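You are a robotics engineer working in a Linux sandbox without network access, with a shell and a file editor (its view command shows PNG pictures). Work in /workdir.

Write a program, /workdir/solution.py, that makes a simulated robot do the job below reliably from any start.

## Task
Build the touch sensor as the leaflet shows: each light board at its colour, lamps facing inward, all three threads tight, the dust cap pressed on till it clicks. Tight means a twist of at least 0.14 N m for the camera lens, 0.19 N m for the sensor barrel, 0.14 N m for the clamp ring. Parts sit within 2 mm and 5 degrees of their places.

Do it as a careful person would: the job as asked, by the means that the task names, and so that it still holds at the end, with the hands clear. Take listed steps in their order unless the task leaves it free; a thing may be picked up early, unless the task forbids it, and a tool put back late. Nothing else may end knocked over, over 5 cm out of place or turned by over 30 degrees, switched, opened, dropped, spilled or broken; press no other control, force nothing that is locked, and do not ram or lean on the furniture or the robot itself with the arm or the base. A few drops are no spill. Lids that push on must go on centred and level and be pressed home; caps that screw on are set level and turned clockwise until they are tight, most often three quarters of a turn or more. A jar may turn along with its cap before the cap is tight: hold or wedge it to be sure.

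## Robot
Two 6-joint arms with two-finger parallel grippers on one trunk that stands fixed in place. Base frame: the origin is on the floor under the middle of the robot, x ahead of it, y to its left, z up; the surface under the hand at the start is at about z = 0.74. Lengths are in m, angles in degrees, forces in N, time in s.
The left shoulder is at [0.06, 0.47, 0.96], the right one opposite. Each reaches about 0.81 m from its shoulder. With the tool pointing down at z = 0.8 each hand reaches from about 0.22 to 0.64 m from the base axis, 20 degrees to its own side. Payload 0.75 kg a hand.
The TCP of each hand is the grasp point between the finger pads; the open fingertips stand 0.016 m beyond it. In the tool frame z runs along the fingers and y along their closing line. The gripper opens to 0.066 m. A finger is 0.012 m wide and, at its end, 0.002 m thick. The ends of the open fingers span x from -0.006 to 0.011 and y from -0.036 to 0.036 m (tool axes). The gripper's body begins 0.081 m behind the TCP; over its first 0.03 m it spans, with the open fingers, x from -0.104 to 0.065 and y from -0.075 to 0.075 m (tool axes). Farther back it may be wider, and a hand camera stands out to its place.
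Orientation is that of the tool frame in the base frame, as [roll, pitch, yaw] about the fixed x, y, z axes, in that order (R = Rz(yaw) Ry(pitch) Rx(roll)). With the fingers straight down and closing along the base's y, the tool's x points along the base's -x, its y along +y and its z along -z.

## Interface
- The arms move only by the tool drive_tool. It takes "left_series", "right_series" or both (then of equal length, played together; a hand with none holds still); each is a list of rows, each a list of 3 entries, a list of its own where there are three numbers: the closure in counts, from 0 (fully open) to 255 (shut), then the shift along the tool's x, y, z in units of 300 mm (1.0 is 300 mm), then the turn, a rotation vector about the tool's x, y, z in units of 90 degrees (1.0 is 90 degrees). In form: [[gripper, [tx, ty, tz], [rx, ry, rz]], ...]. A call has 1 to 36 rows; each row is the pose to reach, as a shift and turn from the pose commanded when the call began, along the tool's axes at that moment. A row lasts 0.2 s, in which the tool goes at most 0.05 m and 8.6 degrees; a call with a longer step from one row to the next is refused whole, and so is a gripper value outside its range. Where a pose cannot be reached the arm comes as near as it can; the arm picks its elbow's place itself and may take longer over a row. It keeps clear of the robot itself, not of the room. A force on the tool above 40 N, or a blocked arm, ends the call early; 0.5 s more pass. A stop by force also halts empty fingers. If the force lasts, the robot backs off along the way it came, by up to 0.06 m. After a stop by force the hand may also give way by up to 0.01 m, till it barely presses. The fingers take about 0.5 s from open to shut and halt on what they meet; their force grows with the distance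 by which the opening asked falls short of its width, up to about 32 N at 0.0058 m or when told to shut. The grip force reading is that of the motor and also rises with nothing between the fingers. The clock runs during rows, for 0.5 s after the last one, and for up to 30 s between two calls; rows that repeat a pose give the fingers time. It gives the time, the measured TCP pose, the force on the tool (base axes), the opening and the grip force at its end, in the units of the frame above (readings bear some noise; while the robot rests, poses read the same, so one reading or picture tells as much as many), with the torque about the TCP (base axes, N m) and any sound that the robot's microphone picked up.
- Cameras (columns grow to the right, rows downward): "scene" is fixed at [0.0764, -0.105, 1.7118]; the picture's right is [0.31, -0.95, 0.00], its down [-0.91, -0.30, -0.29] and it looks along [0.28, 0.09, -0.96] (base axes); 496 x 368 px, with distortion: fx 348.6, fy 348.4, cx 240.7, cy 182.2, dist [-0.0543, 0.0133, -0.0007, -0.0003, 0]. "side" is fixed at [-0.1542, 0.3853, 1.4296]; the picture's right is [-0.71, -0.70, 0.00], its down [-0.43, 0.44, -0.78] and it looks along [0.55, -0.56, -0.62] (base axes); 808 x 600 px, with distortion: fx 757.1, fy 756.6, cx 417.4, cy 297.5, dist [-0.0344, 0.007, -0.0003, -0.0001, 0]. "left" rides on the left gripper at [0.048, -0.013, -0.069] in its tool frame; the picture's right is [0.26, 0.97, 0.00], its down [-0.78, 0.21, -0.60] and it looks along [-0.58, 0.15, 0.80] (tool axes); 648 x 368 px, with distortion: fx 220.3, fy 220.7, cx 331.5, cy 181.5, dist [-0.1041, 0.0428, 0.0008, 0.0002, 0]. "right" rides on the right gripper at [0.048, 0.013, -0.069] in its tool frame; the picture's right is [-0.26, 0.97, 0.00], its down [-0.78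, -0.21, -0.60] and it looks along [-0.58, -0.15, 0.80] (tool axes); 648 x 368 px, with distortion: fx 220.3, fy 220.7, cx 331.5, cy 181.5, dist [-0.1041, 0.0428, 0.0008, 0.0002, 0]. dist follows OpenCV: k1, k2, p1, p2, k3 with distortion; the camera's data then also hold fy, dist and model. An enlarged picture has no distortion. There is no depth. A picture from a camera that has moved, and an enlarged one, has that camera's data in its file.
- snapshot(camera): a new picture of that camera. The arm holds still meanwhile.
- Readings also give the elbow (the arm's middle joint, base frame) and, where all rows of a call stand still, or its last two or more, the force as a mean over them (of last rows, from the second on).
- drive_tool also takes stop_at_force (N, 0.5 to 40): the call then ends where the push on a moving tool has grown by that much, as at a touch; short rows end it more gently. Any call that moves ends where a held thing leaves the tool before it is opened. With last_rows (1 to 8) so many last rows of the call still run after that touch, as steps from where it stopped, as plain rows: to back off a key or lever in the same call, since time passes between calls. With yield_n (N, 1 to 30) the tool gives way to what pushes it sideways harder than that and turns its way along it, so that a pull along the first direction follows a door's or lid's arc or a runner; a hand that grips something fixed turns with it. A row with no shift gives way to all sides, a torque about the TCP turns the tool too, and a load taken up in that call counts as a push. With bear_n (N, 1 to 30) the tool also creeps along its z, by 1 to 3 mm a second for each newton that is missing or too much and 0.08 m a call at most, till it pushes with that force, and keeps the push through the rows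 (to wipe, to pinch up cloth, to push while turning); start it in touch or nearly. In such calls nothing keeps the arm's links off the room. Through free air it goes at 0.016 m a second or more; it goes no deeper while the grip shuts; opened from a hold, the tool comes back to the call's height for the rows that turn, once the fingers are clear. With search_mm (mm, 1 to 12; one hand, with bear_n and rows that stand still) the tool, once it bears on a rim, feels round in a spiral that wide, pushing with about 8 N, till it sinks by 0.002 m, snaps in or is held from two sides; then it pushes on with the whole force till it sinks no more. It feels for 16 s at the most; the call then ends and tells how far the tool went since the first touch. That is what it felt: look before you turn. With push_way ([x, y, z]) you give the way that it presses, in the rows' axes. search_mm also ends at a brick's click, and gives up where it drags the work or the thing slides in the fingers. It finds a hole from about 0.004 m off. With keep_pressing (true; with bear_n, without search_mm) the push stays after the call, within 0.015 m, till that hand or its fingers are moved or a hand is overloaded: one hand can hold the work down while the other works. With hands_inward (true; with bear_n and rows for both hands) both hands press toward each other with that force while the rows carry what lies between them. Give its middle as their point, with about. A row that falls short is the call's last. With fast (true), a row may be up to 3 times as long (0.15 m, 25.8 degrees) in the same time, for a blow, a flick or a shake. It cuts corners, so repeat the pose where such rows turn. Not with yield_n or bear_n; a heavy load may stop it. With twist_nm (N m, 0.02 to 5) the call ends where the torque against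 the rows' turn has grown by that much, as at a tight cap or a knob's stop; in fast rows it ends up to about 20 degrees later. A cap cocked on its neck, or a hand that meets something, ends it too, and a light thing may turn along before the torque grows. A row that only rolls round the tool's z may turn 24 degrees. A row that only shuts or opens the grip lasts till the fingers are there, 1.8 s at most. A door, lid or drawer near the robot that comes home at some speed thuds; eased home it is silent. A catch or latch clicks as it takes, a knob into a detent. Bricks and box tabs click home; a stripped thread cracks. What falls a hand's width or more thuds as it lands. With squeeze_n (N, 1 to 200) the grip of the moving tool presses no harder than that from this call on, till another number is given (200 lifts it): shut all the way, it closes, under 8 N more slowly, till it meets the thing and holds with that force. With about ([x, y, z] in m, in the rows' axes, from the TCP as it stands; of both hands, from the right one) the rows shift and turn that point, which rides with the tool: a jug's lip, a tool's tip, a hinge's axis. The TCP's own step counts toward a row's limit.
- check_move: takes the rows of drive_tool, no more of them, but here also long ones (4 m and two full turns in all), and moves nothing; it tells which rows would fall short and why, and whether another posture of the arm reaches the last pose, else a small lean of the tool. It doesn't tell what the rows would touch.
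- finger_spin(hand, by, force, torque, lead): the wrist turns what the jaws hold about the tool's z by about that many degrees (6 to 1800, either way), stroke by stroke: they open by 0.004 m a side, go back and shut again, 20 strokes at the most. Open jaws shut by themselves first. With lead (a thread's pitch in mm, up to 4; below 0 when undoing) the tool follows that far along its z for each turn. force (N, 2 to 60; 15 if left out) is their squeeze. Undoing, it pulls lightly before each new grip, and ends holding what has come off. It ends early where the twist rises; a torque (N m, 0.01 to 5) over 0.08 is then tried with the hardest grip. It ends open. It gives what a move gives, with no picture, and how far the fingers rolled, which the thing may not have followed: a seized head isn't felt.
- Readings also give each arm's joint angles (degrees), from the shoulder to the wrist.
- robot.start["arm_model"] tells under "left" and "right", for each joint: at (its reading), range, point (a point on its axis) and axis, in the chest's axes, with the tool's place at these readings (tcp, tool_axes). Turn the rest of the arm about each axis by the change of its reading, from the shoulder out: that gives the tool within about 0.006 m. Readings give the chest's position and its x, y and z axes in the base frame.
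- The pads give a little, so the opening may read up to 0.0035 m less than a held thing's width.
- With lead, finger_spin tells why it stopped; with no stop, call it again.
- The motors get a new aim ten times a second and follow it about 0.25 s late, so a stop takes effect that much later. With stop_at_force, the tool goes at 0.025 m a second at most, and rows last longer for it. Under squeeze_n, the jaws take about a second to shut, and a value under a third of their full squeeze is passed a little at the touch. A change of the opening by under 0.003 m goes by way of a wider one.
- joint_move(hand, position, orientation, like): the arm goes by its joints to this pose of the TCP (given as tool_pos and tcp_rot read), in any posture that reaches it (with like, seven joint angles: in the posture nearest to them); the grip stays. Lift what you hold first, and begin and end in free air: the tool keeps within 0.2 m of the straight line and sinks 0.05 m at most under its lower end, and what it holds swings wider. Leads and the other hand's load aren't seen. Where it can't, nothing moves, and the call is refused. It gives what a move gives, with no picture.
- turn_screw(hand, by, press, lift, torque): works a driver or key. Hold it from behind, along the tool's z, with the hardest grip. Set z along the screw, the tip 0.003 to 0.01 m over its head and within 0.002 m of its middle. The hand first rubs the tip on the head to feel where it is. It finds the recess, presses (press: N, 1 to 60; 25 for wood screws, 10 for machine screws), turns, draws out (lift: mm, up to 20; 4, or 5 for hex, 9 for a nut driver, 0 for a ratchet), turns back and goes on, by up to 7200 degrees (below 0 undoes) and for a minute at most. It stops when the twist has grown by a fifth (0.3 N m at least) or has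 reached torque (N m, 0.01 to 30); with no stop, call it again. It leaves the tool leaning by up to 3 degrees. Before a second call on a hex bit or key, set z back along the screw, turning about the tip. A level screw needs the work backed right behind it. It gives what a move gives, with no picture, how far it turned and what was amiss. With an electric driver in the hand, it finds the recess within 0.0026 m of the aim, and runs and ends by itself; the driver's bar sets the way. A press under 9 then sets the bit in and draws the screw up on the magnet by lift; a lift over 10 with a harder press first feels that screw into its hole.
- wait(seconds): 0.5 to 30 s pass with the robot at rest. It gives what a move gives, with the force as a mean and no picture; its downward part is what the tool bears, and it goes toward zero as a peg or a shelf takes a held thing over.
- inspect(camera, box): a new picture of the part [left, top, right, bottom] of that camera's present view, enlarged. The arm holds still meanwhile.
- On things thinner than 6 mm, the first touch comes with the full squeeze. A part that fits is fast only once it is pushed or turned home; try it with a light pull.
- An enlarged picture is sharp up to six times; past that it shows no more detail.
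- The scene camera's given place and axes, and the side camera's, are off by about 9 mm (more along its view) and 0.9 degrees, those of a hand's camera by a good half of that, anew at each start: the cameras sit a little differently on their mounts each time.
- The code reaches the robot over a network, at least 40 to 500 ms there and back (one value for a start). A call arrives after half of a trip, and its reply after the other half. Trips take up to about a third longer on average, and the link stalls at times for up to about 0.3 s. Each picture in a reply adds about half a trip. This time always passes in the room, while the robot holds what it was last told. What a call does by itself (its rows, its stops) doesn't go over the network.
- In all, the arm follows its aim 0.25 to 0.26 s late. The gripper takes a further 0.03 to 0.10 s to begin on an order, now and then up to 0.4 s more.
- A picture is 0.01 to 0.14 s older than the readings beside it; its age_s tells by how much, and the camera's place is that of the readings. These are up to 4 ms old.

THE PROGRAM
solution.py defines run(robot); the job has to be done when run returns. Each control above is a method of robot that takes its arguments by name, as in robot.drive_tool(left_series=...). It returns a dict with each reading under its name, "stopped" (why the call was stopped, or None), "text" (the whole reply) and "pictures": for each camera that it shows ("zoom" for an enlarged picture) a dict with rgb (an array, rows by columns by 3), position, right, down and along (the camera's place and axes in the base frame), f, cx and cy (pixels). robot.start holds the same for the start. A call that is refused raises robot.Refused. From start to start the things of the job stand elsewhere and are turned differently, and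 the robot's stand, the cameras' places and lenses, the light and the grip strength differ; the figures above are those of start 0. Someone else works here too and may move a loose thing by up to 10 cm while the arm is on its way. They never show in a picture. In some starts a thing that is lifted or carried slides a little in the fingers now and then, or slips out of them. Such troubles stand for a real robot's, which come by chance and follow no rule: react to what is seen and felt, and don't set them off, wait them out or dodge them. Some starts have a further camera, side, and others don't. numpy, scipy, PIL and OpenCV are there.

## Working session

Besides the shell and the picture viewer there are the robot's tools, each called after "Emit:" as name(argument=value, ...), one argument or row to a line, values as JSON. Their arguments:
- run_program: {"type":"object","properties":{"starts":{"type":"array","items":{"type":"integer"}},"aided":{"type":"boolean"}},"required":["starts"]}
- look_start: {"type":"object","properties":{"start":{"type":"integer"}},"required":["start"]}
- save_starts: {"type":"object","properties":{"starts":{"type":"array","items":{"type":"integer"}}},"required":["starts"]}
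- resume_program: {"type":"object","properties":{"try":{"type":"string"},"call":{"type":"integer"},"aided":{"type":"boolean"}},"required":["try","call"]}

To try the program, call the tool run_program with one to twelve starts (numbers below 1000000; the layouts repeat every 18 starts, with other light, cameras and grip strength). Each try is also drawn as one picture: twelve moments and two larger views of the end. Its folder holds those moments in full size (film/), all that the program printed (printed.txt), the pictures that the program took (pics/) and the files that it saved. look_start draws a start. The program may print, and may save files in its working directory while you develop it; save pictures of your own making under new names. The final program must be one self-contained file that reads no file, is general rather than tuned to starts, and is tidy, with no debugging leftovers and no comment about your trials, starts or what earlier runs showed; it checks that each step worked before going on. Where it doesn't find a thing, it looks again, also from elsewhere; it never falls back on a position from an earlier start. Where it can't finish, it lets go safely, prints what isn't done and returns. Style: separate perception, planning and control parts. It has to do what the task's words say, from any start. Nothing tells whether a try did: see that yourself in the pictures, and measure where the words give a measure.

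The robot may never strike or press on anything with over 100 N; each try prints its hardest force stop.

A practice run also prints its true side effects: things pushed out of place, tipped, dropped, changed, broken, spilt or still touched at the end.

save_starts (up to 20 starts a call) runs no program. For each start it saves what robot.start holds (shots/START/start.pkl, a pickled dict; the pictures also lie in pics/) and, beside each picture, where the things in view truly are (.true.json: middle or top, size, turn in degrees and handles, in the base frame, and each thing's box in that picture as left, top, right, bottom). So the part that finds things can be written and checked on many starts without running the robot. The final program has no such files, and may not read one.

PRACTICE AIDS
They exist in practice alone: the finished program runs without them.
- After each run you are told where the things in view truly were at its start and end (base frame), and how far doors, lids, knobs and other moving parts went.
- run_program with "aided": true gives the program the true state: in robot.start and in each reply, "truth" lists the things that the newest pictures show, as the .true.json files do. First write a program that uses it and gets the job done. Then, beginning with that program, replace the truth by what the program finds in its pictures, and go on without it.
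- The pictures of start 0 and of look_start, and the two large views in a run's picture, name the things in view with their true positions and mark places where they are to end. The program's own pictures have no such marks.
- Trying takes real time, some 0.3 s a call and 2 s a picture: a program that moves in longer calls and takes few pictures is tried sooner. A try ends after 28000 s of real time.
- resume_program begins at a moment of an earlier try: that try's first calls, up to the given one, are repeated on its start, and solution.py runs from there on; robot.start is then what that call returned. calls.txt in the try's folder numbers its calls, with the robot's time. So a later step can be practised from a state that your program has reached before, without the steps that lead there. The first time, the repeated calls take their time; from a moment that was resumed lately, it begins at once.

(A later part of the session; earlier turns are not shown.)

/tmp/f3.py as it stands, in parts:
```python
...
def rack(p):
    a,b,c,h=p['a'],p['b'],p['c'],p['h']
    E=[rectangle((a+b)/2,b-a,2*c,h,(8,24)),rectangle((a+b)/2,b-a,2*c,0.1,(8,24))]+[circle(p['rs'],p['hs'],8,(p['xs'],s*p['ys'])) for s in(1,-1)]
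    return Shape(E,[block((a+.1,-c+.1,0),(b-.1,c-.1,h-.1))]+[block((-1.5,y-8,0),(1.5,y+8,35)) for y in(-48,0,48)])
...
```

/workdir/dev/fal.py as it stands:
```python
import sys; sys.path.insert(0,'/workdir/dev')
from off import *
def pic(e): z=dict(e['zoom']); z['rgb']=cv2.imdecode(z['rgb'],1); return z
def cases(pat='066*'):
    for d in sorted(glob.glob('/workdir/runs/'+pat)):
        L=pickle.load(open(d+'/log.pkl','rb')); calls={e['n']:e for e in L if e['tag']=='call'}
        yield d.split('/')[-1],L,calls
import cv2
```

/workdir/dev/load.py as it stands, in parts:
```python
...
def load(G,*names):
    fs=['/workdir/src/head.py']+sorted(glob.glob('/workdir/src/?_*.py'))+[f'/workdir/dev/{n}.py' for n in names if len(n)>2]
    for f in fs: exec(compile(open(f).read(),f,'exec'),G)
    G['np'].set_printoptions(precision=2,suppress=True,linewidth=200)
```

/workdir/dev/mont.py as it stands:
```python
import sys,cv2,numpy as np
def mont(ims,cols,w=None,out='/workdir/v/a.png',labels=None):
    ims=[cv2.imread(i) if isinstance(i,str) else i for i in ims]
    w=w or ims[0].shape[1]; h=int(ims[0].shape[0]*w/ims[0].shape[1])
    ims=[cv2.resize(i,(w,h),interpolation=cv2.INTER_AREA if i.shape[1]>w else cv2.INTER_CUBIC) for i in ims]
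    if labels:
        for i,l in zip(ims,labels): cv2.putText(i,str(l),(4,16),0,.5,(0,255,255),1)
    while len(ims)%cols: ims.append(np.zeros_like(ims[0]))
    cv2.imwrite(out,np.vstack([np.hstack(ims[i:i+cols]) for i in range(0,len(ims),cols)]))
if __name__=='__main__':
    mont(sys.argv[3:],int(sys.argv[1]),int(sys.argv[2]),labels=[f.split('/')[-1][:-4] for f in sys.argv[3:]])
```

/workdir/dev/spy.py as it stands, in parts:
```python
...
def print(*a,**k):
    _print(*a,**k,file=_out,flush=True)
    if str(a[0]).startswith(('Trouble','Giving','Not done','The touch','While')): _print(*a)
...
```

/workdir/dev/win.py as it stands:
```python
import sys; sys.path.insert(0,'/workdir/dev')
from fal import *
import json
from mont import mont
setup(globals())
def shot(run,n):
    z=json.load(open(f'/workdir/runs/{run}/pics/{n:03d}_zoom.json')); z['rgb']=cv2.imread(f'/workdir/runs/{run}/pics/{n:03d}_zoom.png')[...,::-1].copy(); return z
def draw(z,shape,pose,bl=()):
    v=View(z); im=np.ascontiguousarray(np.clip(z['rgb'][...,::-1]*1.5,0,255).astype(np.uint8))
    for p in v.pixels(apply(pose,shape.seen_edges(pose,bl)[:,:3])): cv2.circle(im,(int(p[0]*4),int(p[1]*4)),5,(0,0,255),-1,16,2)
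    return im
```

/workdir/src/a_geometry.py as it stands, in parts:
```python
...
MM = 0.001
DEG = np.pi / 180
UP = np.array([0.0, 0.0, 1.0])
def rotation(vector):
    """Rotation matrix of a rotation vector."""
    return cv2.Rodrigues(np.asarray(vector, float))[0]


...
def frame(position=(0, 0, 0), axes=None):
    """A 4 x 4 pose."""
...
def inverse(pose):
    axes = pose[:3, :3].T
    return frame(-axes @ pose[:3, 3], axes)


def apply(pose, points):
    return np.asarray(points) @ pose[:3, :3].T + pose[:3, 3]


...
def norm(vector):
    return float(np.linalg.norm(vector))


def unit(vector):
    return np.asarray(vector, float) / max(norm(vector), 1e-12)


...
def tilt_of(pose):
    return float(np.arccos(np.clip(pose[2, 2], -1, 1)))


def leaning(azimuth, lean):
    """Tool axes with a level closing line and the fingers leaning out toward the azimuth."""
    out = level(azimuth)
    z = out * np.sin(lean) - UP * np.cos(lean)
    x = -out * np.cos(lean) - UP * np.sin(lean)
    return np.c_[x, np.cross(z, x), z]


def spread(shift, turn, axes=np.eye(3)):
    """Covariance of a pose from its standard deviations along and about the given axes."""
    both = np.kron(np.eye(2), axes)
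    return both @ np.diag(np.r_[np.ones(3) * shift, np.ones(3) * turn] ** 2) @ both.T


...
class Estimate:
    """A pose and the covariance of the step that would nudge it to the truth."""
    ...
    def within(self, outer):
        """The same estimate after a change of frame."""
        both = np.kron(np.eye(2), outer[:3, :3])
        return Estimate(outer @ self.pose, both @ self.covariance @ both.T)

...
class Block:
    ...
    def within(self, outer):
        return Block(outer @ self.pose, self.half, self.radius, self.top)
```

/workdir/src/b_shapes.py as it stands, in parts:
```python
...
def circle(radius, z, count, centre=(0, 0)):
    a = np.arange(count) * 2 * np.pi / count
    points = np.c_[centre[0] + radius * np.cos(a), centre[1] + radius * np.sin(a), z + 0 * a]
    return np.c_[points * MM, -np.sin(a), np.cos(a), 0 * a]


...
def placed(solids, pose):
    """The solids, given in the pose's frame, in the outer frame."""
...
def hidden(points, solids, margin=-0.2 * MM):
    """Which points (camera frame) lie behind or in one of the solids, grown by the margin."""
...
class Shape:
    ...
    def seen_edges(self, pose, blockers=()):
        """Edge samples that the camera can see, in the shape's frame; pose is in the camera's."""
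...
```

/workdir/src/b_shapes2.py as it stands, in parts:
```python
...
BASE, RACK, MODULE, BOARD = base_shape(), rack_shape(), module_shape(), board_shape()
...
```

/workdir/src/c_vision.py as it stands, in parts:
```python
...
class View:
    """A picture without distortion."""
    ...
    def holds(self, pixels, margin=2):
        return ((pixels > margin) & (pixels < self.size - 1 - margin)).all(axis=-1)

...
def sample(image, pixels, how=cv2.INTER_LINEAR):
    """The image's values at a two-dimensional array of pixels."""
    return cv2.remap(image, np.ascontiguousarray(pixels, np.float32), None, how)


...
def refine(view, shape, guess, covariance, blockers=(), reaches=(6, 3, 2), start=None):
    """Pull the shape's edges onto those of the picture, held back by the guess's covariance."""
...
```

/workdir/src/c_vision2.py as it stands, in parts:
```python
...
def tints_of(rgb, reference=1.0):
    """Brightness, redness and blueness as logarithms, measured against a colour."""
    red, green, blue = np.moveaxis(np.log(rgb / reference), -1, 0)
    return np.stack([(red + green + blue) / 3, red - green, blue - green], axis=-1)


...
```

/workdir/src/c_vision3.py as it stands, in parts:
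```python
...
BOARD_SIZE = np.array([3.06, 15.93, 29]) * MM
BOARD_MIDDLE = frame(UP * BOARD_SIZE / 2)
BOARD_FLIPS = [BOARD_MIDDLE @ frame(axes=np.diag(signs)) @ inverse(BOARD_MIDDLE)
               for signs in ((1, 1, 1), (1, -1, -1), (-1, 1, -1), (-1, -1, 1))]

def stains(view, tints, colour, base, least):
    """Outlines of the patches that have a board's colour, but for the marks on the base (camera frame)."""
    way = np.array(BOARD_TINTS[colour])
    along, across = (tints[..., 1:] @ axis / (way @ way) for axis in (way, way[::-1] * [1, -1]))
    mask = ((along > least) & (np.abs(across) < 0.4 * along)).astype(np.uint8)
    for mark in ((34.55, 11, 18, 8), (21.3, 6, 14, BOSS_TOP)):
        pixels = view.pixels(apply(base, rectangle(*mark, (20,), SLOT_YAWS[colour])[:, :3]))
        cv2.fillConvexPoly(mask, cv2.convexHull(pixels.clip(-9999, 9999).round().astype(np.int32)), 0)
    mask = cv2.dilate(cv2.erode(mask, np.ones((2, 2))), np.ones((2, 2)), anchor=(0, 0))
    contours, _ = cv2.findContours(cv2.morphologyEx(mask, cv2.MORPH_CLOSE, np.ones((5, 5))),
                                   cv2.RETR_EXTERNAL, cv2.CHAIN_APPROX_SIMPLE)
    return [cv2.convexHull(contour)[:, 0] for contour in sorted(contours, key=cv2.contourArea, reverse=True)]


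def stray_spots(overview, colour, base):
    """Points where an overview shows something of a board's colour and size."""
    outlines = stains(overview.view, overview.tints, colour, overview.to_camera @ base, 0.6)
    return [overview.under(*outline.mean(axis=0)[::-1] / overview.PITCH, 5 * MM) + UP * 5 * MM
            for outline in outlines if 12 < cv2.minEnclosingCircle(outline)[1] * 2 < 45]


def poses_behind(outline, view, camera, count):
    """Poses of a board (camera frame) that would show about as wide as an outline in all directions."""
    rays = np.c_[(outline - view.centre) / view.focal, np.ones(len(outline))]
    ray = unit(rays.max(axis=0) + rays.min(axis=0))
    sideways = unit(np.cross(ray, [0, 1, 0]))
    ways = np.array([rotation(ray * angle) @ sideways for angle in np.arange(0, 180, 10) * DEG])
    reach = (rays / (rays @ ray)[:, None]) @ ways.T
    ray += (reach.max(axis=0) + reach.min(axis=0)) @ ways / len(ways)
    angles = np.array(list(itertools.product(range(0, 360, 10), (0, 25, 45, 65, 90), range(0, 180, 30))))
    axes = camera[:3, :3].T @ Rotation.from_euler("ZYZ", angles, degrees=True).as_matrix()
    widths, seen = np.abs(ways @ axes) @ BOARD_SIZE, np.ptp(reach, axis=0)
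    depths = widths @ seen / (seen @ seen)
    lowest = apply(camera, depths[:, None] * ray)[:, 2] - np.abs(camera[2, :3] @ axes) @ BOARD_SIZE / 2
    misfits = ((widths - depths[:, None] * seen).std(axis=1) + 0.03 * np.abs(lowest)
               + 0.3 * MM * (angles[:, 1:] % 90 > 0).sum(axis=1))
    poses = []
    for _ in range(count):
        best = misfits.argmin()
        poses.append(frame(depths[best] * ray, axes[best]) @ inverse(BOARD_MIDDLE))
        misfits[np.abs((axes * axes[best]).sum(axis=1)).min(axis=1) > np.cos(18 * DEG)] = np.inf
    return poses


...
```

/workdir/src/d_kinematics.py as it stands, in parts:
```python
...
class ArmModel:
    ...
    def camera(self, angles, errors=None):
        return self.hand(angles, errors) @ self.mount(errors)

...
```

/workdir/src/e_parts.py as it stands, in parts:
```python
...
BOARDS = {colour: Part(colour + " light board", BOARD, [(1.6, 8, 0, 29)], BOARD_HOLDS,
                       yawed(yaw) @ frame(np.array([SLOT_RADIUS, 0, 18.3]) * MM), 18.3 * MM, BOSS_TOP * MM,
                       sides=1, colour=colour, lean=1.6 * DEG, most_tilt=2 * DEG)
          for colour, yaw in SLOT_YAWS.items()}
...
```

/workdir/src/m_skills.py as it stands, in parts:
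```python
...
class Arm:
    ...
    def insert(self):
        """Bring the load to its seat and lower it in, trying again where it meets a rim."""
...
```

View /workdir/v/a.png

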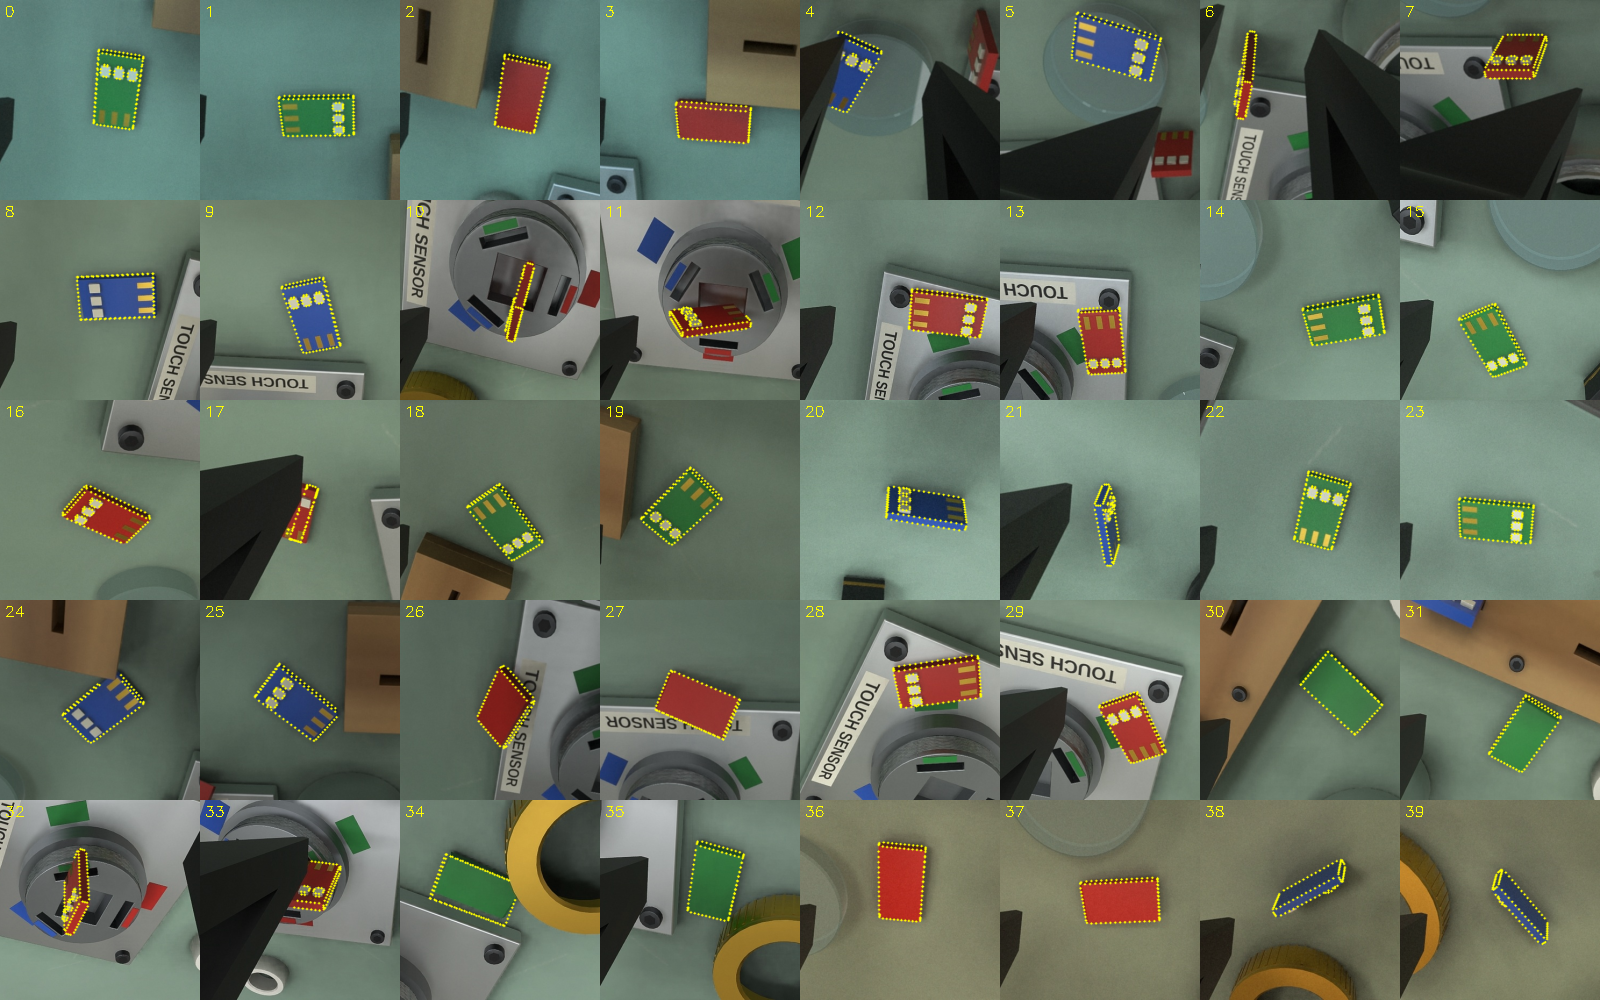

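```bash
cd /workdir; python3 - <<'E'
s=open('src/c_vision3.py').read(); a=s.index('def poses_behind')
s=s[:a].replace('''

def stains''','''BOARD_SPOTS = np.array([(x, y, z) for x, z in ((-2.7, 23), (1.55, 23), (1.55, 6)) for y in (-4.95, 0, 4.95)]) * MM


def stains''',1)+'''class Sighting:
    """A hand camera's picture of a fallen board; poses are in the frame in which the camera's pose is given."""

    def __init__(self, view, camera, blockers):
        self.view = view
        self.camera = camera
        self.blockers = blockers
        tints = tints_of(view.rgb + 4)
        self.tints = tints - np.median(tints, axis=(0, 1))

    def poses_behind(self, outline, attitudes):
        """The few poses, in these attitudes, in which a board would show as wide as an outline in all directions."""
        rays = np.c_[(outline - self.view.centre) / self.view.focal, np.ones(len(outline))] @ self.camera[:3, :3].T
        ray = unit(rays.max(axis=0) + rays.min(axis=0))
        sideways = unit(np.cross(ray, self.camera[:3, 1]))
        ways = np.array([rotation(ray * angle) @ sideways for angle in np.arange(0, 180, 10) * DEG])
        reach = (rays / (rays @ ray)[:, None]) @ ways.T
        ray += (reach.max(axis=0) + reach.min(axis=0)) @ ways / len(ways)
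        angles = [(yaw, *attitude) for yaw in range(0, 360, 10) for attitude in attitudes]
        axes = Rotation.from_euler("ZYZ", angles, degrees=True).as_matrix()
        widths, seen = np.abs(ways @ axes) @ BOARD_SIZE, np.ptp(reach, axis=0)
        depths = widths @ seen / (seen @ seen)
        middles = self.camera[:3, 3] + depths[:, None] * ray
        lowest = middles[:, 2] - np.abs(axes[:, 2]) @ BOARD_SIZE / 2
        misfits = (widths - depths[:, None] * seen).std(axis=1) + 0.03 * np.abs(lowest)
        for _ in range(3):
            best = misfits.argmin()
            yield frame(middles[best], axes[best]) @ inverse(BOARD_MIDDLE)
            misfits[np.abs((axes * axes[best]).sum(axis=1)).min(axis=1) > np.cos(18 * DEG)] = np.inf

    def guesses(self, colour):
        """Rough poses of the board, each with the doubt of its tilt: as it would rest on a level, or leaning."""
        resting, propped = [(0, 0), (90, 0), (90, 90)], list(itertools.product((25, 45, 65, 85), range(0, 180, 30)))
        for outline in stains(self.view, self.tints, colour, inverse(self.camera), 0.75)[:2]:
            if cv2.contourArea(outline) > 300:
                for attitudes, doubt in ((resting, 1.5 * DEG), (propped, 10 * DEG)):
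                    yield from ((pose, doubt) for pose in self.poses_behind(outline, attitudes))

    def refined(self, estimate, reaches):
        guess = estimate.within(inverse(self.camera))
        fit = refine(self.view, BOARD, guess.pose, guess.covariance + spread(0.6 * MM, 0.3 * DEG), self.blockers,
                     reaches)
        return fit.within(self.camera), fit.count * (fit.support - 0.5)

    def misplaced_lamps(self, pose):
        """How many of the spots in view are grey though on the board's back, or coloured though on a lamp."""
        pose = inverse(self.camera) @ pose
        points = apply(pose, BOARD_SPOTS)
        pixels = self.view.pixels(points)
        seen = self.view.holds(pixels) & ~hidden(points, placed(BOARD.solids, pose) + self.blockers, 0.0)
        grey = np.linalg.norm(sample(self.tints, pixels[None])[0, :, 1:], axis=1) < 0.42
        return np.sum(seen & (grey != (BOARD_SPOTS[:, 0] < 0)))


def fallen_board(sightings, colour):
    """The pose, if any, on which the sightings best agree. Where no lamps show, the higher end is the top."""
    def tried(estimate, rounds):
        for reaches in rounds:
            score = 0
            for sighting in sightings:
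                estimate, gain = sighting.refined(estimate, reaches)
                score += max(gain, 0)
        return score, estimate.pose

    def loosely(pose, doubt):
        return Estimate(pose, spread(4 * MM, np.array([doubt, doubt, 8 * DEG])))

    rough = [(*tried(loosely(pose, doubt), [(16, 10, 6, 3)]), doubt)
             for sighting in sightings for pose, doubt in sighting.guesses(colour)]
    offers = []
    for (_, near, doubt), flip in itertools.product(sorted(rough, key=lambda offer: -offer[0])[:8], BOARD_FLIPS):
        score, pose = tried(loosely(near @ flip, doubt), [(6, 3), (3, 2)])
        score += np.clip(40 * pose[2, 2], -2, 2) - 4 * sum(sighting.misplaced_lamps(pose) for sighting in sightings)
        offers.append((score - doubt / (2 * DEG), pose))
    score, pose = max(offers, key=lambda offer: offer[0], default=(0, None))
    print("  fallen", colour, "%.0f" % score, pose is not None and (f1(pose[:3, 3] / MM), f1(pose[2, :3] * 10)))  #D
    return pose if score > 8 * len(sightings) else None
'''
open('src/c_vision3.py','w').write(s)
E
cat > /tmp/s4.py <<'E'
import sys,time; sys.path.insert(0,'/workdir/dev')
exec(open('/workdir/dev/win.py').read())
D=pickle.load(open('/tmp/ly.pkl','rb')); ims=[];lab=[]
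for i in range(0,len(D),2):
    S=[Sighting(View(z),e['camera'],e['blockers']) for _,e,z in D[i:i+2]]; e=D[i][1]; t=time.time(); P=fallen_board(S,e['colour'])
    if P is not None: print(i,'tilt %.1f true %d'%(tilt_of(P)/DEG,e['truth']['tilt']),f1((apply(P,UP*.0145)-e['at'])/MM),'%.1fs'%(time.time()-t))
    for s in S:
        im=s.view.picture['rgb'][...,::-1].copy()
        if P is not None:
            p0=inverse(s.camera)@P
            for p in s.view.pixels(apply(p0,BOARD.seen_edges(p0,s.blockers)[:,:3])): cv2.circle(im,(int(p[0]*4),int(p[1]*4)),7,(0,255,255),-1,16,2)
        ims.append(im[:,138:510]); lab.append(len(ims)-1)
mont(ims,8,200,labels=lab)
E
python3 /tmp/s4.py | paste - - & cat > /tmp/s5.py <<'E'
import sys,time; sys.path.insert(0,'/workdir/dev')
exec(open('/workdir/dev/win.py').read())
for name,L,calls in cases():
    o=pickle.load(open(f'/tmp/ov_{name}.pkl','rb')); job=U(gzip.open(glob.glob(f'/workdir/runs/{name}/keep_*.pkl')[0],'rb')).load()
    job=job if hasattr(job,'bench') else job[0]; B=job.bench.to_robot
    T={e['colour']:e['at'] for e in L if e['tag']=='lying'}
    for c in BOARDS:
        sp=[apply(inverse(B),p) for p in stray_spots(o,c,B)]; sp.sort(key=lambda p:norm(p-job.bench.rack[:3,3]/2))
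        print(name,c,'true',f1(T[c][:2]/MM) if c in T else 'rack',[tuple((p[:2]/MM).round().astype(int).tolist()) for p in sp[:4]],len(sp))
E
python3 /tmp/s5.py > /tmp/s5.txt 2>&1; wait; cat /tmp/s5.txt
```

```text
  fallen green 66 ('[-134.3   38.3    1.2]', '[-10.   -0.1   0.2]')	0 tilt 88.8 true 90 [ 5.4  5.5 -0.5] 1.3s
  fallen red 36 ('[-68.9  70.    1.2]', '[10.   0.1  0.9]')	2 tilt 85.0 true 87 [6.6 4.8 0.5] 1.5s
  fallen blue 60 ('[-98.7  33.6  12.8]', '[-10.   -0.3   0.2]')	4 tilt 88.8 true 90 [-21.    8.4  -0.9] 1.1s
  fallen red 59 ('[-48.   62.8   0.7]', '[ 0.2 -0.1 10. ]')	6 tilt 1.1 true 0 [-20.8   8.5   1.2] 1.6s
  fallen blue 82 ('[-55.2  33.1   1.6]', '[-10.    0.2   0.2]')	8 tilt 88.7 true 90 [ 5.3  3.6 -0.1] 1.2s
  fallen red 25 ('[ 3.   7.3 24.1]', '[0.6 8.2 5.6]')	10 tilt 55.7 true 63 [5.9 2.2 0.2] 1.2s
  fallen red 72 ('[-36.   39.8  10.5]', '[-10.   -0.1   0.2]')	12 tilt 89.1 true 90 [16.9  0.1  0.8] 1.1s
  fallen green 83 ('[71.1 68.5  2. ]', '[-10.   -0.2   0.2]')	14 tilt 88.8 true 90 [17.6 -0.4  0.3] 1.4s
  fallen red 19 ('[-26.  -92.3   0.9]', '[-10.    0.5   0.3]')	16 tilt 88.5 true 90 [ 4.6 -8.  -0.7] 1.2s
  fallen green 70 ('[-110.2  244.6    2.8]', '[-10.    0.    0.1]')	18 tilt 89.3 true 90 [ 3.6 -7.5  1. ] 0.7s
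  fallen blue 38 ('[ 71.1 175.9   6.9]', '[-0. 10.  0.]')	20 tilt 89.7 true 90 [11.   3.5 -1.1] 1.3s
  fallen green 69 ('[-142.1  263.4    1.1]', '[-10.   -0.3   0.2]')	22 tilt 88.8 true 90 [ 8.3  0.6 -0.6] 0.8s
  fallen blue 54 ('[-79.2  75.3   2.6]', '[-10.   0.  -0.]')	24 tilt 90.2 true 90 [-0.  -1.5  0.6] 1.4s
  fallen red 41 ('[-53.4  -3.4   5. ]', '[7.8 5.5 2.9]')	26 tilt 72.9 true 75 [ 0.2 -1.9  0.3] 1.6s
  fallen red 68 ('[-9.  46.3  9.2]', '[-10.    0.2   0.3]')	28 tilt 88.5 true 90 [ 8.8 12.7 -0.4] 1.7s
  fallen green 38 ('[-47.1 186.9   2.4]', '[10. -0.  0.]')	30 tilt 89.7 true 87 [ 9.7 12.8  0.5] 1.3s
  fallen red 65 ('[-10.1  19.6  25.9]', '[ 0.2 -0.1 10. ]')	32 tilt 1.0 true 0 [-9.5  2.5  0.4] 0.7s
  fallen green 59 ('[38.4 64.2  1.8]', '[10.  -0.1  0.9]')	34 tilt 85.1 true 87 [-9.7  2.5  1. ] 0.9s
  fallen red 57 ('[ -44.7 -103.9    1. ]', '[10.   0.2  0.8]')	36 tilt 85.4 true 87 [-1.6  7.2  0.2] 1.5s
  fallen blue 44 ('[ 17.5 167.    6.4]', '[  0.  -10.    0.1]')	38 tilt 89.2 true 90 [-1.4  7.8 -1.4] 1.1s
Traceback (most recent call last):
  File "/tmp/s5.py", line 5, in <module>
    job=job if hasattr(job,'bench') else job[0]; B=job.bench.to_robot
                                                   ^^^^^^^^^
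AttributeError: 'int' object has no attribute 'bench'
```

View /workdir/v/a.png

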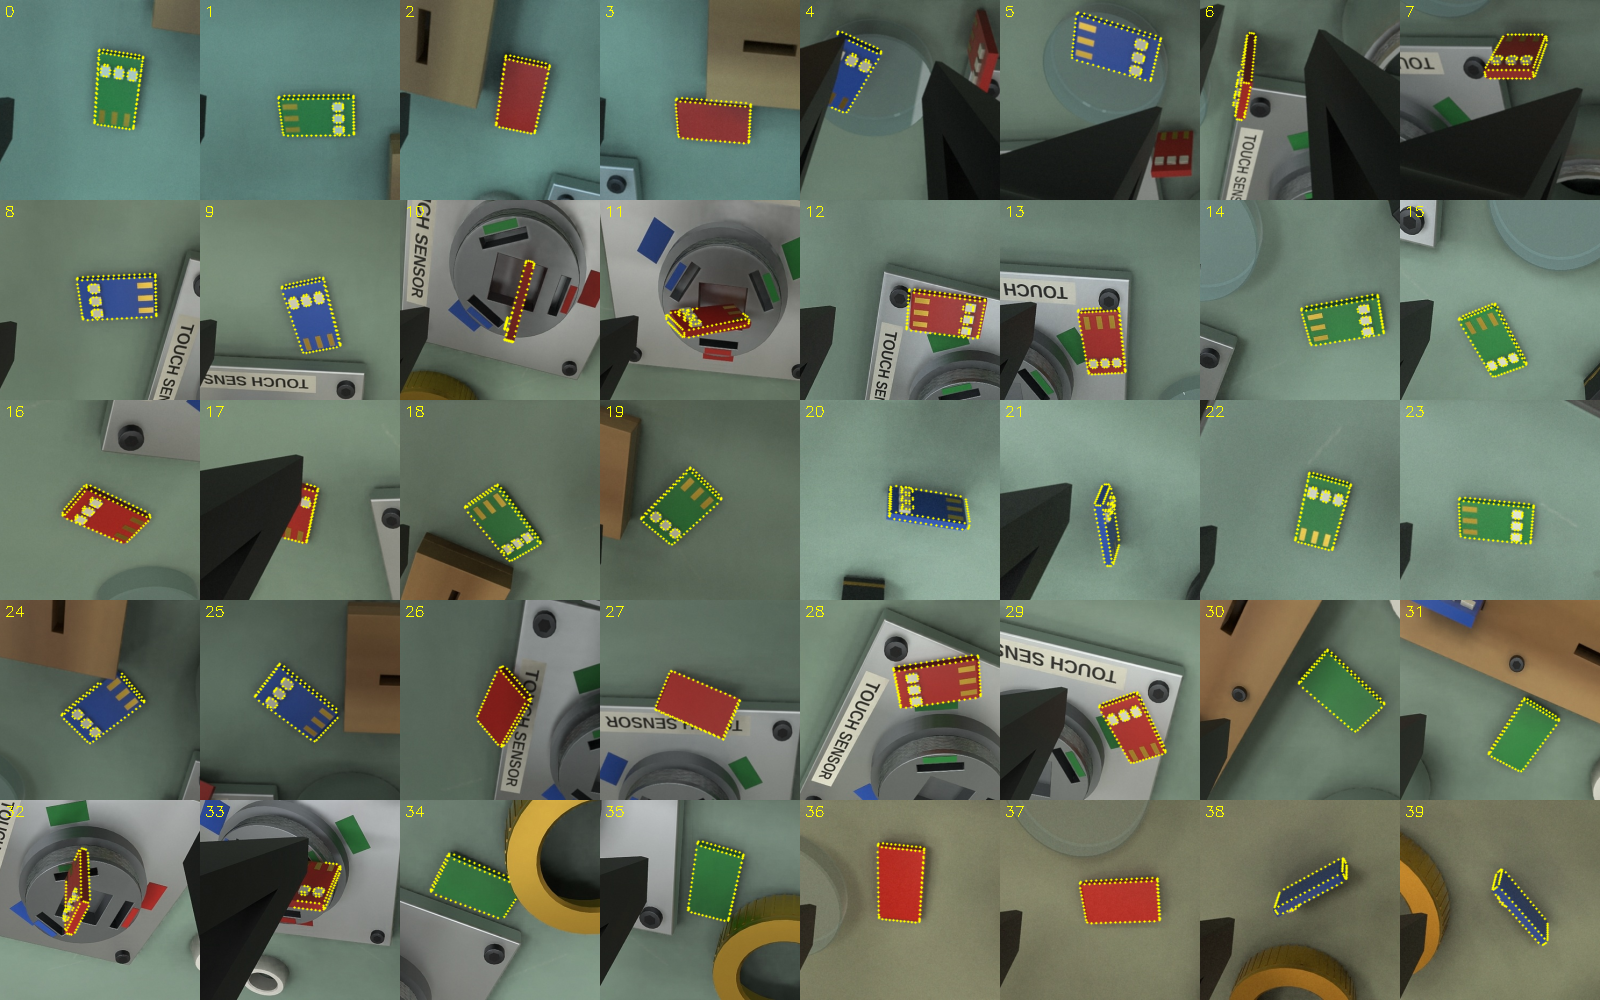

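```bash
cd /workdir; wc -l src/*; cat src/c_vision3.py; cat src/n_job.py
```

```text
   140 src/a_geometry.py
   119 src/b_shapes.py
    83 src/b_shapes2.py
   184 src/c_vision.py
   191 src/c_vision2.py
   108 src/c_vision3.py
   179 src/d_kinematics.py
   164 src/e_parts.py
   186 src/f_bench.py
   186 src/h_planning.py
    14 src/head.py
   231 src/k_control.py
   389 src/m_skills.py
   190 src/n_job.py
  2364 total
# ======================================================================
# Perception: a light board that has fallen
# ======================================================================
BOARD_SIZE = np.array([3.06, 15.93, 29]) * MM
BOARD_MIDDLE = frame(UP * BOARD_SIZE / 2)
BOARD_FLIPS = [BOARD_MIDDLE @ frame(axes=np.diag(signs)) @ inverse(BOARD_MIDDLE)
               for signs in ((1, 1, 1), (1, -1, -1), (-1, 1, -1), (-1, -1, 1))]
BOARD_SPOTS = np.array([(x, y, z) for x, z in ((-2.7, 23), (1.55, 23), (1.55, 6)) for y in (-4.95, 0, 4.95)]) * MM


def stains(view, tints, colour, base, least):
    """Outlines of the patches that have a board's colour, but for the marks on the base (camera frame)."""
    way = np.array(BOARD_TINTS[colour])
    along, across = (tints[..., 1:] @ axis / (way @ way) for axis in (way, way[::-1] * [1, -1]))
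    mask = ((along > least) & (np.abs(across) < 0.4 * along)).astype(np.uint8)
    for mark in ((34.55, 11, 18, 8), (21.3, 6, 14, BOSS_TOP)):
        pixels = view.pixels(apply(base, rectangle(*mark, (20,), SLOT_YAWS[colour])[:, :3]))
        cv2.fillConvexPoly(mask, cv2.convexHull(pixels.clip(-9999, 9999).round().astype(np.int32)), 0)
    mask = cv2.dilate(cv2.erode(mask, np.ones((2, 2))), np.ones((2, 2)), anchor=(0, 0))
    contours, _ = cv2.findContours(cv2.morphologyEx(mask, cv2.MORPH_CLOSE, np.ones((5, 5))),
                                   cv2.RETR_EXTERNAL, cv2.CHAIN_APPROX_SIMPLE)
    return [cv2.convexHull(contour)[:, 0] for contour in sorted(contours, key=cv2.contourArea, reverse=True)]


def stray_spots(overview, colour, base):
    """Points where an overview shows something of a board's colour and size."""
    outlines = stains(overview.view, overview.tints, colour, overview.to_camera @ base, 0.6)
    return [overview.under(*outline.mean(axis=0)[::-1] / overview.PITCH, 5 * MM) + UP * 5 * MM
            for outline in outlines if 12 < cv2.minEnclosingCircle(outline)[1] * 2 < 45]


class Sighting:
    """A hand camera's picture of a fallen board; poses are in the frame in which the camera's pose is given."""

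    def __init__(self, view, camera, blockers):
        self.view = view
        self.camera = camera
        self.blockers = blockers
        tints = tints_of(view.rgb + 4)
        self.tints = tints - np.median(tints, axis=(0, 1))

    def poses_behind(self, outline, attitudes):
        """The few poses, in these attitudes, in which a board would show as wide as an outline in all directions."""
        rays = np.c_[(outline - self.view.centre) / self.view.focal, np.ones(len(outline))] @ self.camera[:3, :3].T
        ray = unit(rays.max(axis=0) + rays.min(axis=0))
        sideways = unit(np.cross(ray, self.camera[:3, 1]))
        ways = np.array([rotation(ray * angle) @ sideways for angle in np.arange(0, 180, 10) * DEG])
        reach = (rays / (rays @ ray)[:, None]) @ ways.T
        ray += (reach.max(axis=0) + reach.min(axis=0)) @ ways / len(ways)
        angles = [(yaw, *attitude) for yaw in range(0, 360, 10) for attitude in attitudes]
        axes = Rotation.from_euler("ZYZ", angles, degrees=True).as_matrix()
        widths, seen = np.abs(ways @ axes) @ BOARD_SIZE, np.ptp(reach, axis=0)
        depths = widths @ seen / (seen @ seen)
        middles = self.camera[:3, 3] + depths[:, None] * ray
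        lowest = middles[:, 2] - np.abs(axes[:, 2]) @ BOARD_SIZE / 2
        misfits = (widths - depths[:, None] * seen).std(axis=1) + 0.03 * np.abs(lowest)
        for _ in range(3):
            best = misfits.argmin()
            yield frame(middles[best], axes[best]) @ inverse(BOARD_MIDDLE)
            misfits[np.abs((axes * axes[best]).sum(axis=1)).min(axis=1) > np.cos(18 * DEG)] = np.inf

    def guesses(self, colour):
        """Rough poses of the board, each with the doubt of its tilt: as it would rest on a level, or leaning."""
        resting, propped = [(0, 0), (90, 0), (90, 90)], list(itertools.product((25, 45, 65, 85), range(0, 180, 30)))
        for outline in stains(self.view, self.tints, colour, inverse(self.camera), 0.75)[:2]:
            if cv2.contourArea(outline) > 300:
                for attitudes, doubt in ((resting, 1.5 * DEG), (propped, 10 * DEG)):
                    yield from ((pose, doubt) for pose in self.poses_behind(outline, attitudes))

    def refined(self, estimate, reaches):
        guess = estimate.within(inverse(self.camera))
        fit = refine(self.view, BOARD, guess.pose, guess.covariance + spread(0.6 * MM, 0.3 * DEG), self.blockers,
                     reaches)
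        return fit.within(self.camera), fit.count * (fit.support - 0.5)

    def misplaced_lamps(self, pose):
        """How many of the spots in view are grey though on the board's back, or coloured though on a lamp."""
        pose = inverse(self.camera) @ pose
        points = apply(pose, BOARD_SPOTS)
        pixels = self.view.pixels(points)
        seen = self.view.holds(pixels) & ~hidden(points, placed(BOARD.solids, pose) + self.blockers, 0.0)
        grey = np.linalg.norm(sample(self.tints, pixels[None])[0, :, 1:], axis=1) < 0.42
        return np.sum(seen & (grey != (BOARD_SPOTS[:, 0] < 0)))


def fallen_board(sightings, colour):
    """The pose, if any, on which the sightings best agree. Where no lamps show, the higher end is the top."""
    def tried(estimate, rounds):
        for reaches in rounds:
            score = 0
            for sighting in sightings:
                estimate, gain = sighting.refined(estimate, reaches)
                score += max(gain, 0)
        return score, estimate.pose

    def loosely(pose, doubt):
        return Estimate(pose, spread(4 * MM, np.array([doubt, doubt, 8 * DEG])))

    rough = [(*tried(loosely(pose, doubt), [(16, 10, 6, 3)]), doubt)
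             for sighting in sightings for pose, doubt in sighting.guesses(colour)]
    offers = []
    for (_, near, doubt), flip in itertools.product(sorted(rough, key=lambda offer: -offer[0])[:8], BOARD_FLIPS):
        score, pose = tried(loosely(near @ flip, doubt), [(6, 3), (3, 2)])
        score += np.clip(40 * pose[2, 2], -2, 2) - 4 * sum(sighting.misplaced_lamps(pose) for sighting in sightings)
        offers.append((score - doubt / (2 * DEG), pose))
    score, pose = max(offers, key=lambda offer: offer[0], default=(0, None))
    print("  fallen", colour, "%.0f" % score, pose is not None and (f1(pose[:3, 3] / MM), f1(pose[2, :3] * 10)))  #D
    return pose if score > 8 * len(sightings) else None
# ======================================================================
# The job
# ======================================================================
MOST_TRIES = 8


class Job:
    """Builds the sensor in the leaflet's order, with one arm at work and the other parked."""

    def __init__(self, robot):
        self.robot = robot
        self.bench = Bench()
        self.arms = {side: Arm(robot, side, self.bench) for side in ("left", "right")}
        self.in_use = None
        self.failed_picks = {part: [] for part in PARTS}
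        self.screwings = {}
        self.steps = [("find the base", self.prepare)]
        for part in PARTS:
            if part is SENSOR_BARREL:
                self.steps.append(("check the light boards", self.check_boards))
            self.steps.append((f"place the {part.name}", partial(self.place, part)))
            if part in BOARDS.values():
                self.steps.append((f"check the {DIFFUSER_RING.name} beside the {part.name}", self.check_diffuser))
            if part.thread:
                self.steps.append((f"tighten the {part.name}", partial(self.tighten, part)))
        self.steps.append((f"press the {DUST_CAP.name} on", partial(self.press, DUST_CAP)))
        self.steps.append(("take the hands clear", partial(self.use, None)))

    def use(self, side):
        if side != self.in_use:
            if self.in_use:
                self.arms[self.in_use].park()
            if side:
                self.arms[side].wake()
        self.in_use = side
        return self.arms.get(side)

    def reaches(self, without):
        return {side: arm.reach(without) for side, arm in self.arms.items()}

    def overviews(self):
        yield Overview(table_tiles(self.robot, "scene"))
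        for number in range(2):
            for arm in self.arms.values():
                yield arm.overview(arm.lookouts[number])

    def survey(self, part):
        """Look the table over with both arms away, from more places till the part is found; tells whether it is."""
        self.use(None)
        self.bench.forget_loose_things()
        for overview in self.overviews():
            self.bench.take_in(overview)
            if part in self.bench.places:
                return True
        return False

    def prepare(self):
        """Park both arms, find the base and calibrate each arm on it."""
        self.use(None)
        for arm in self.arms.values():
            arm.hand.swing(arm.parking)
        self.survey(PARTS[0])
        if self.bench.to_robot is None:
            raise Trouble("the base is not found")
        for side in self.arms:
            self.use(side).calibrate()

    def is_seated(self, part, height, most_rise=1.8 * MM):
        """Look at a part's seat with the arm in use, or else with the nearer one."""
        nearer = min(self.arms, key=lambda side: norm(self.arms[side].hand.model.shoulder))
        swings = (None,) * bool(self.in_use) + (-40, 40, 0)
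        self.bench.places.setdefault(part, part.seated_at(height))
        return self.use(self.in_use or nearer).finds_seated(part, height, most_rise, swings)

    def place(self, part):
        if part not in self.bench.places and not self.survey(part):
            if self.is_seated(part, part.rest):
                return
            if part not in self.bench.places:
                raise Trouble(f"the {part.name} is not found")
        transfer = best_transfer(self.reaches(part), part, self.bench.places[part], self.failed_picks[part])
        print("PLACE", part.name, describe(transfer, part), "t %.0f" % self.robot.t)  #D
        self.failed_picks[part].append(transfer.pick)
        if transfer.cost > NO_WAY:
            self.bench.missed(part)
            raise Trouble(f"no hand can take the {part.name} to its place")
        arm = self.use(transfer.side)
        arm.pick(part, transfer)
        self.screwings.pop(part, None)
        for each in self.arms.values():
            each.hand.snaps = 0
        arm.insert()
        if part.thread:
            arm.start_thread()
        if part.lean:
            arm.set_lean()
        arm.let_go()
        if not self.is_seated(part, part.rest):
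            raise Trouble(f"the {part.name} is not on its seat")

    def check_diffuser(self):
        """Look at the diffuser ring, which a finger may tip along with the camera module, and push it upright."""
        ring = DIFFUSER_RING
        if self.is_seated(ring, ring.rest):
            return
        if ring in self.bench.places:
            side, start, goal = best_nudge(self.reaches(ring), ring, self.bench.places[ring])
            print("NUDGE", side, dm(difference(start, np.eye(4))))  #D
            self.use(side).nudge(start, goal)
        raise Trouble(f"the {ring.name} is not seen upright")

    def check_boards(self):
        """Look at all the boards again, since setting one may tip another, and set anew those that lean."""
        for _ in range(len(BOARDS) + 1):
            if self.in_use:
                self.arms[self.in_use].look_down(UP * 47 * MM, 0)
            leaning = next((board for board in BOARDS.values() if not self.is_seated(board, board.rest)), None)
            if leaning is None:
                return self.check_diffuser()
            self.place(leaning)
        raise Trouble("the light boards do not stay upright")

    def tighten(self, part):
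        if part not in self.bench.places or (part in self.screwings
                                             and not self.is_seated(part, self.screwings[part].height, 3.5 * MM)):
            self.place(part)
        if part not in self.screwings:
            turning = best_turning(self.reaches(part), part, self.in_use)
            if turning is None:
                raise Trouble(f"no hand can turn the {part.name}")
            self.screwings[part] = Screwing(self.arms[turning.side], part, turning)
            print("SCREW", part.name, turning.side, "lean %.0f sweep %.0f" % (np.arcsin(-turning.grip[2, 0]) / DEG, turning.sweep / DEG), "t %.0f" % self.robot.t)  #D
        self.use(self.screwings[part].turning.side)
        self.screwings[part].run()
        if not self.is_seated(part, part.seat[2, 3]):
            raise Trouble(f"the {part.name} is not down on its seat")

    @property
    def snapped(self):
        """Whether a snap was heard since the last part was picked up."""
        return any(arm.hand.snaps for arm in self.arms.values())

    def press(self, part):
        """Press a part home; one that has caught short of home is first taken off and set anew."""
        if self.snapped or not self.is_seated(part, part.rest):
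            self.place(part)
        side, pose = best_press(self.reaches(part), apply(self.bench.places[part], UP * part.height))
        print("PRESS", side, "t %.0f" % self.robot.t)  #D
        self.use(side).press(pose)
        if not (self.snapped and self.is_seated(part, part.seat[2, 3], 0.8 * MM)):
            raise Trouble(f"the {part.name} has not clicked home")

    def free_hand(self):
        if self.in_use:
            self.arms[self.in_use].put_back()

    def attempt(self, step, tries=MOST_TRIES):
        """Do a step, freeing the hand and beginning anew after each trouble; tells whether it is done."""
        for number in range(tries):
            try:
                if number:
                    self.free_hand()
                step()
                return True
            except (Trouble, self.robot.Refused) as trouble:
                print(f"Trouble: {trouble}.")
        return False

    def build(self):
        """Take the steps in turn till one fails; gives the names of those that are not done."""
        while self.steps:
            keep(self)  #D
            if not self.attempt(self.steps[0][1]):
                break
            self.steps.pop(0)
        return [name for name, _ in self.steps]

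    def give_up(self):
        if self.attempt(self.free_hand, 2):
            self.attempt(partial(self.use, None), 2)


def run(robot):
    job = Job(robot)
    undone = job.build()
    if undone:
        job.give_up()
        print("Not done:", "; ".join(undone) + ".")
    else:
        print("The touch sensor is built.")
```

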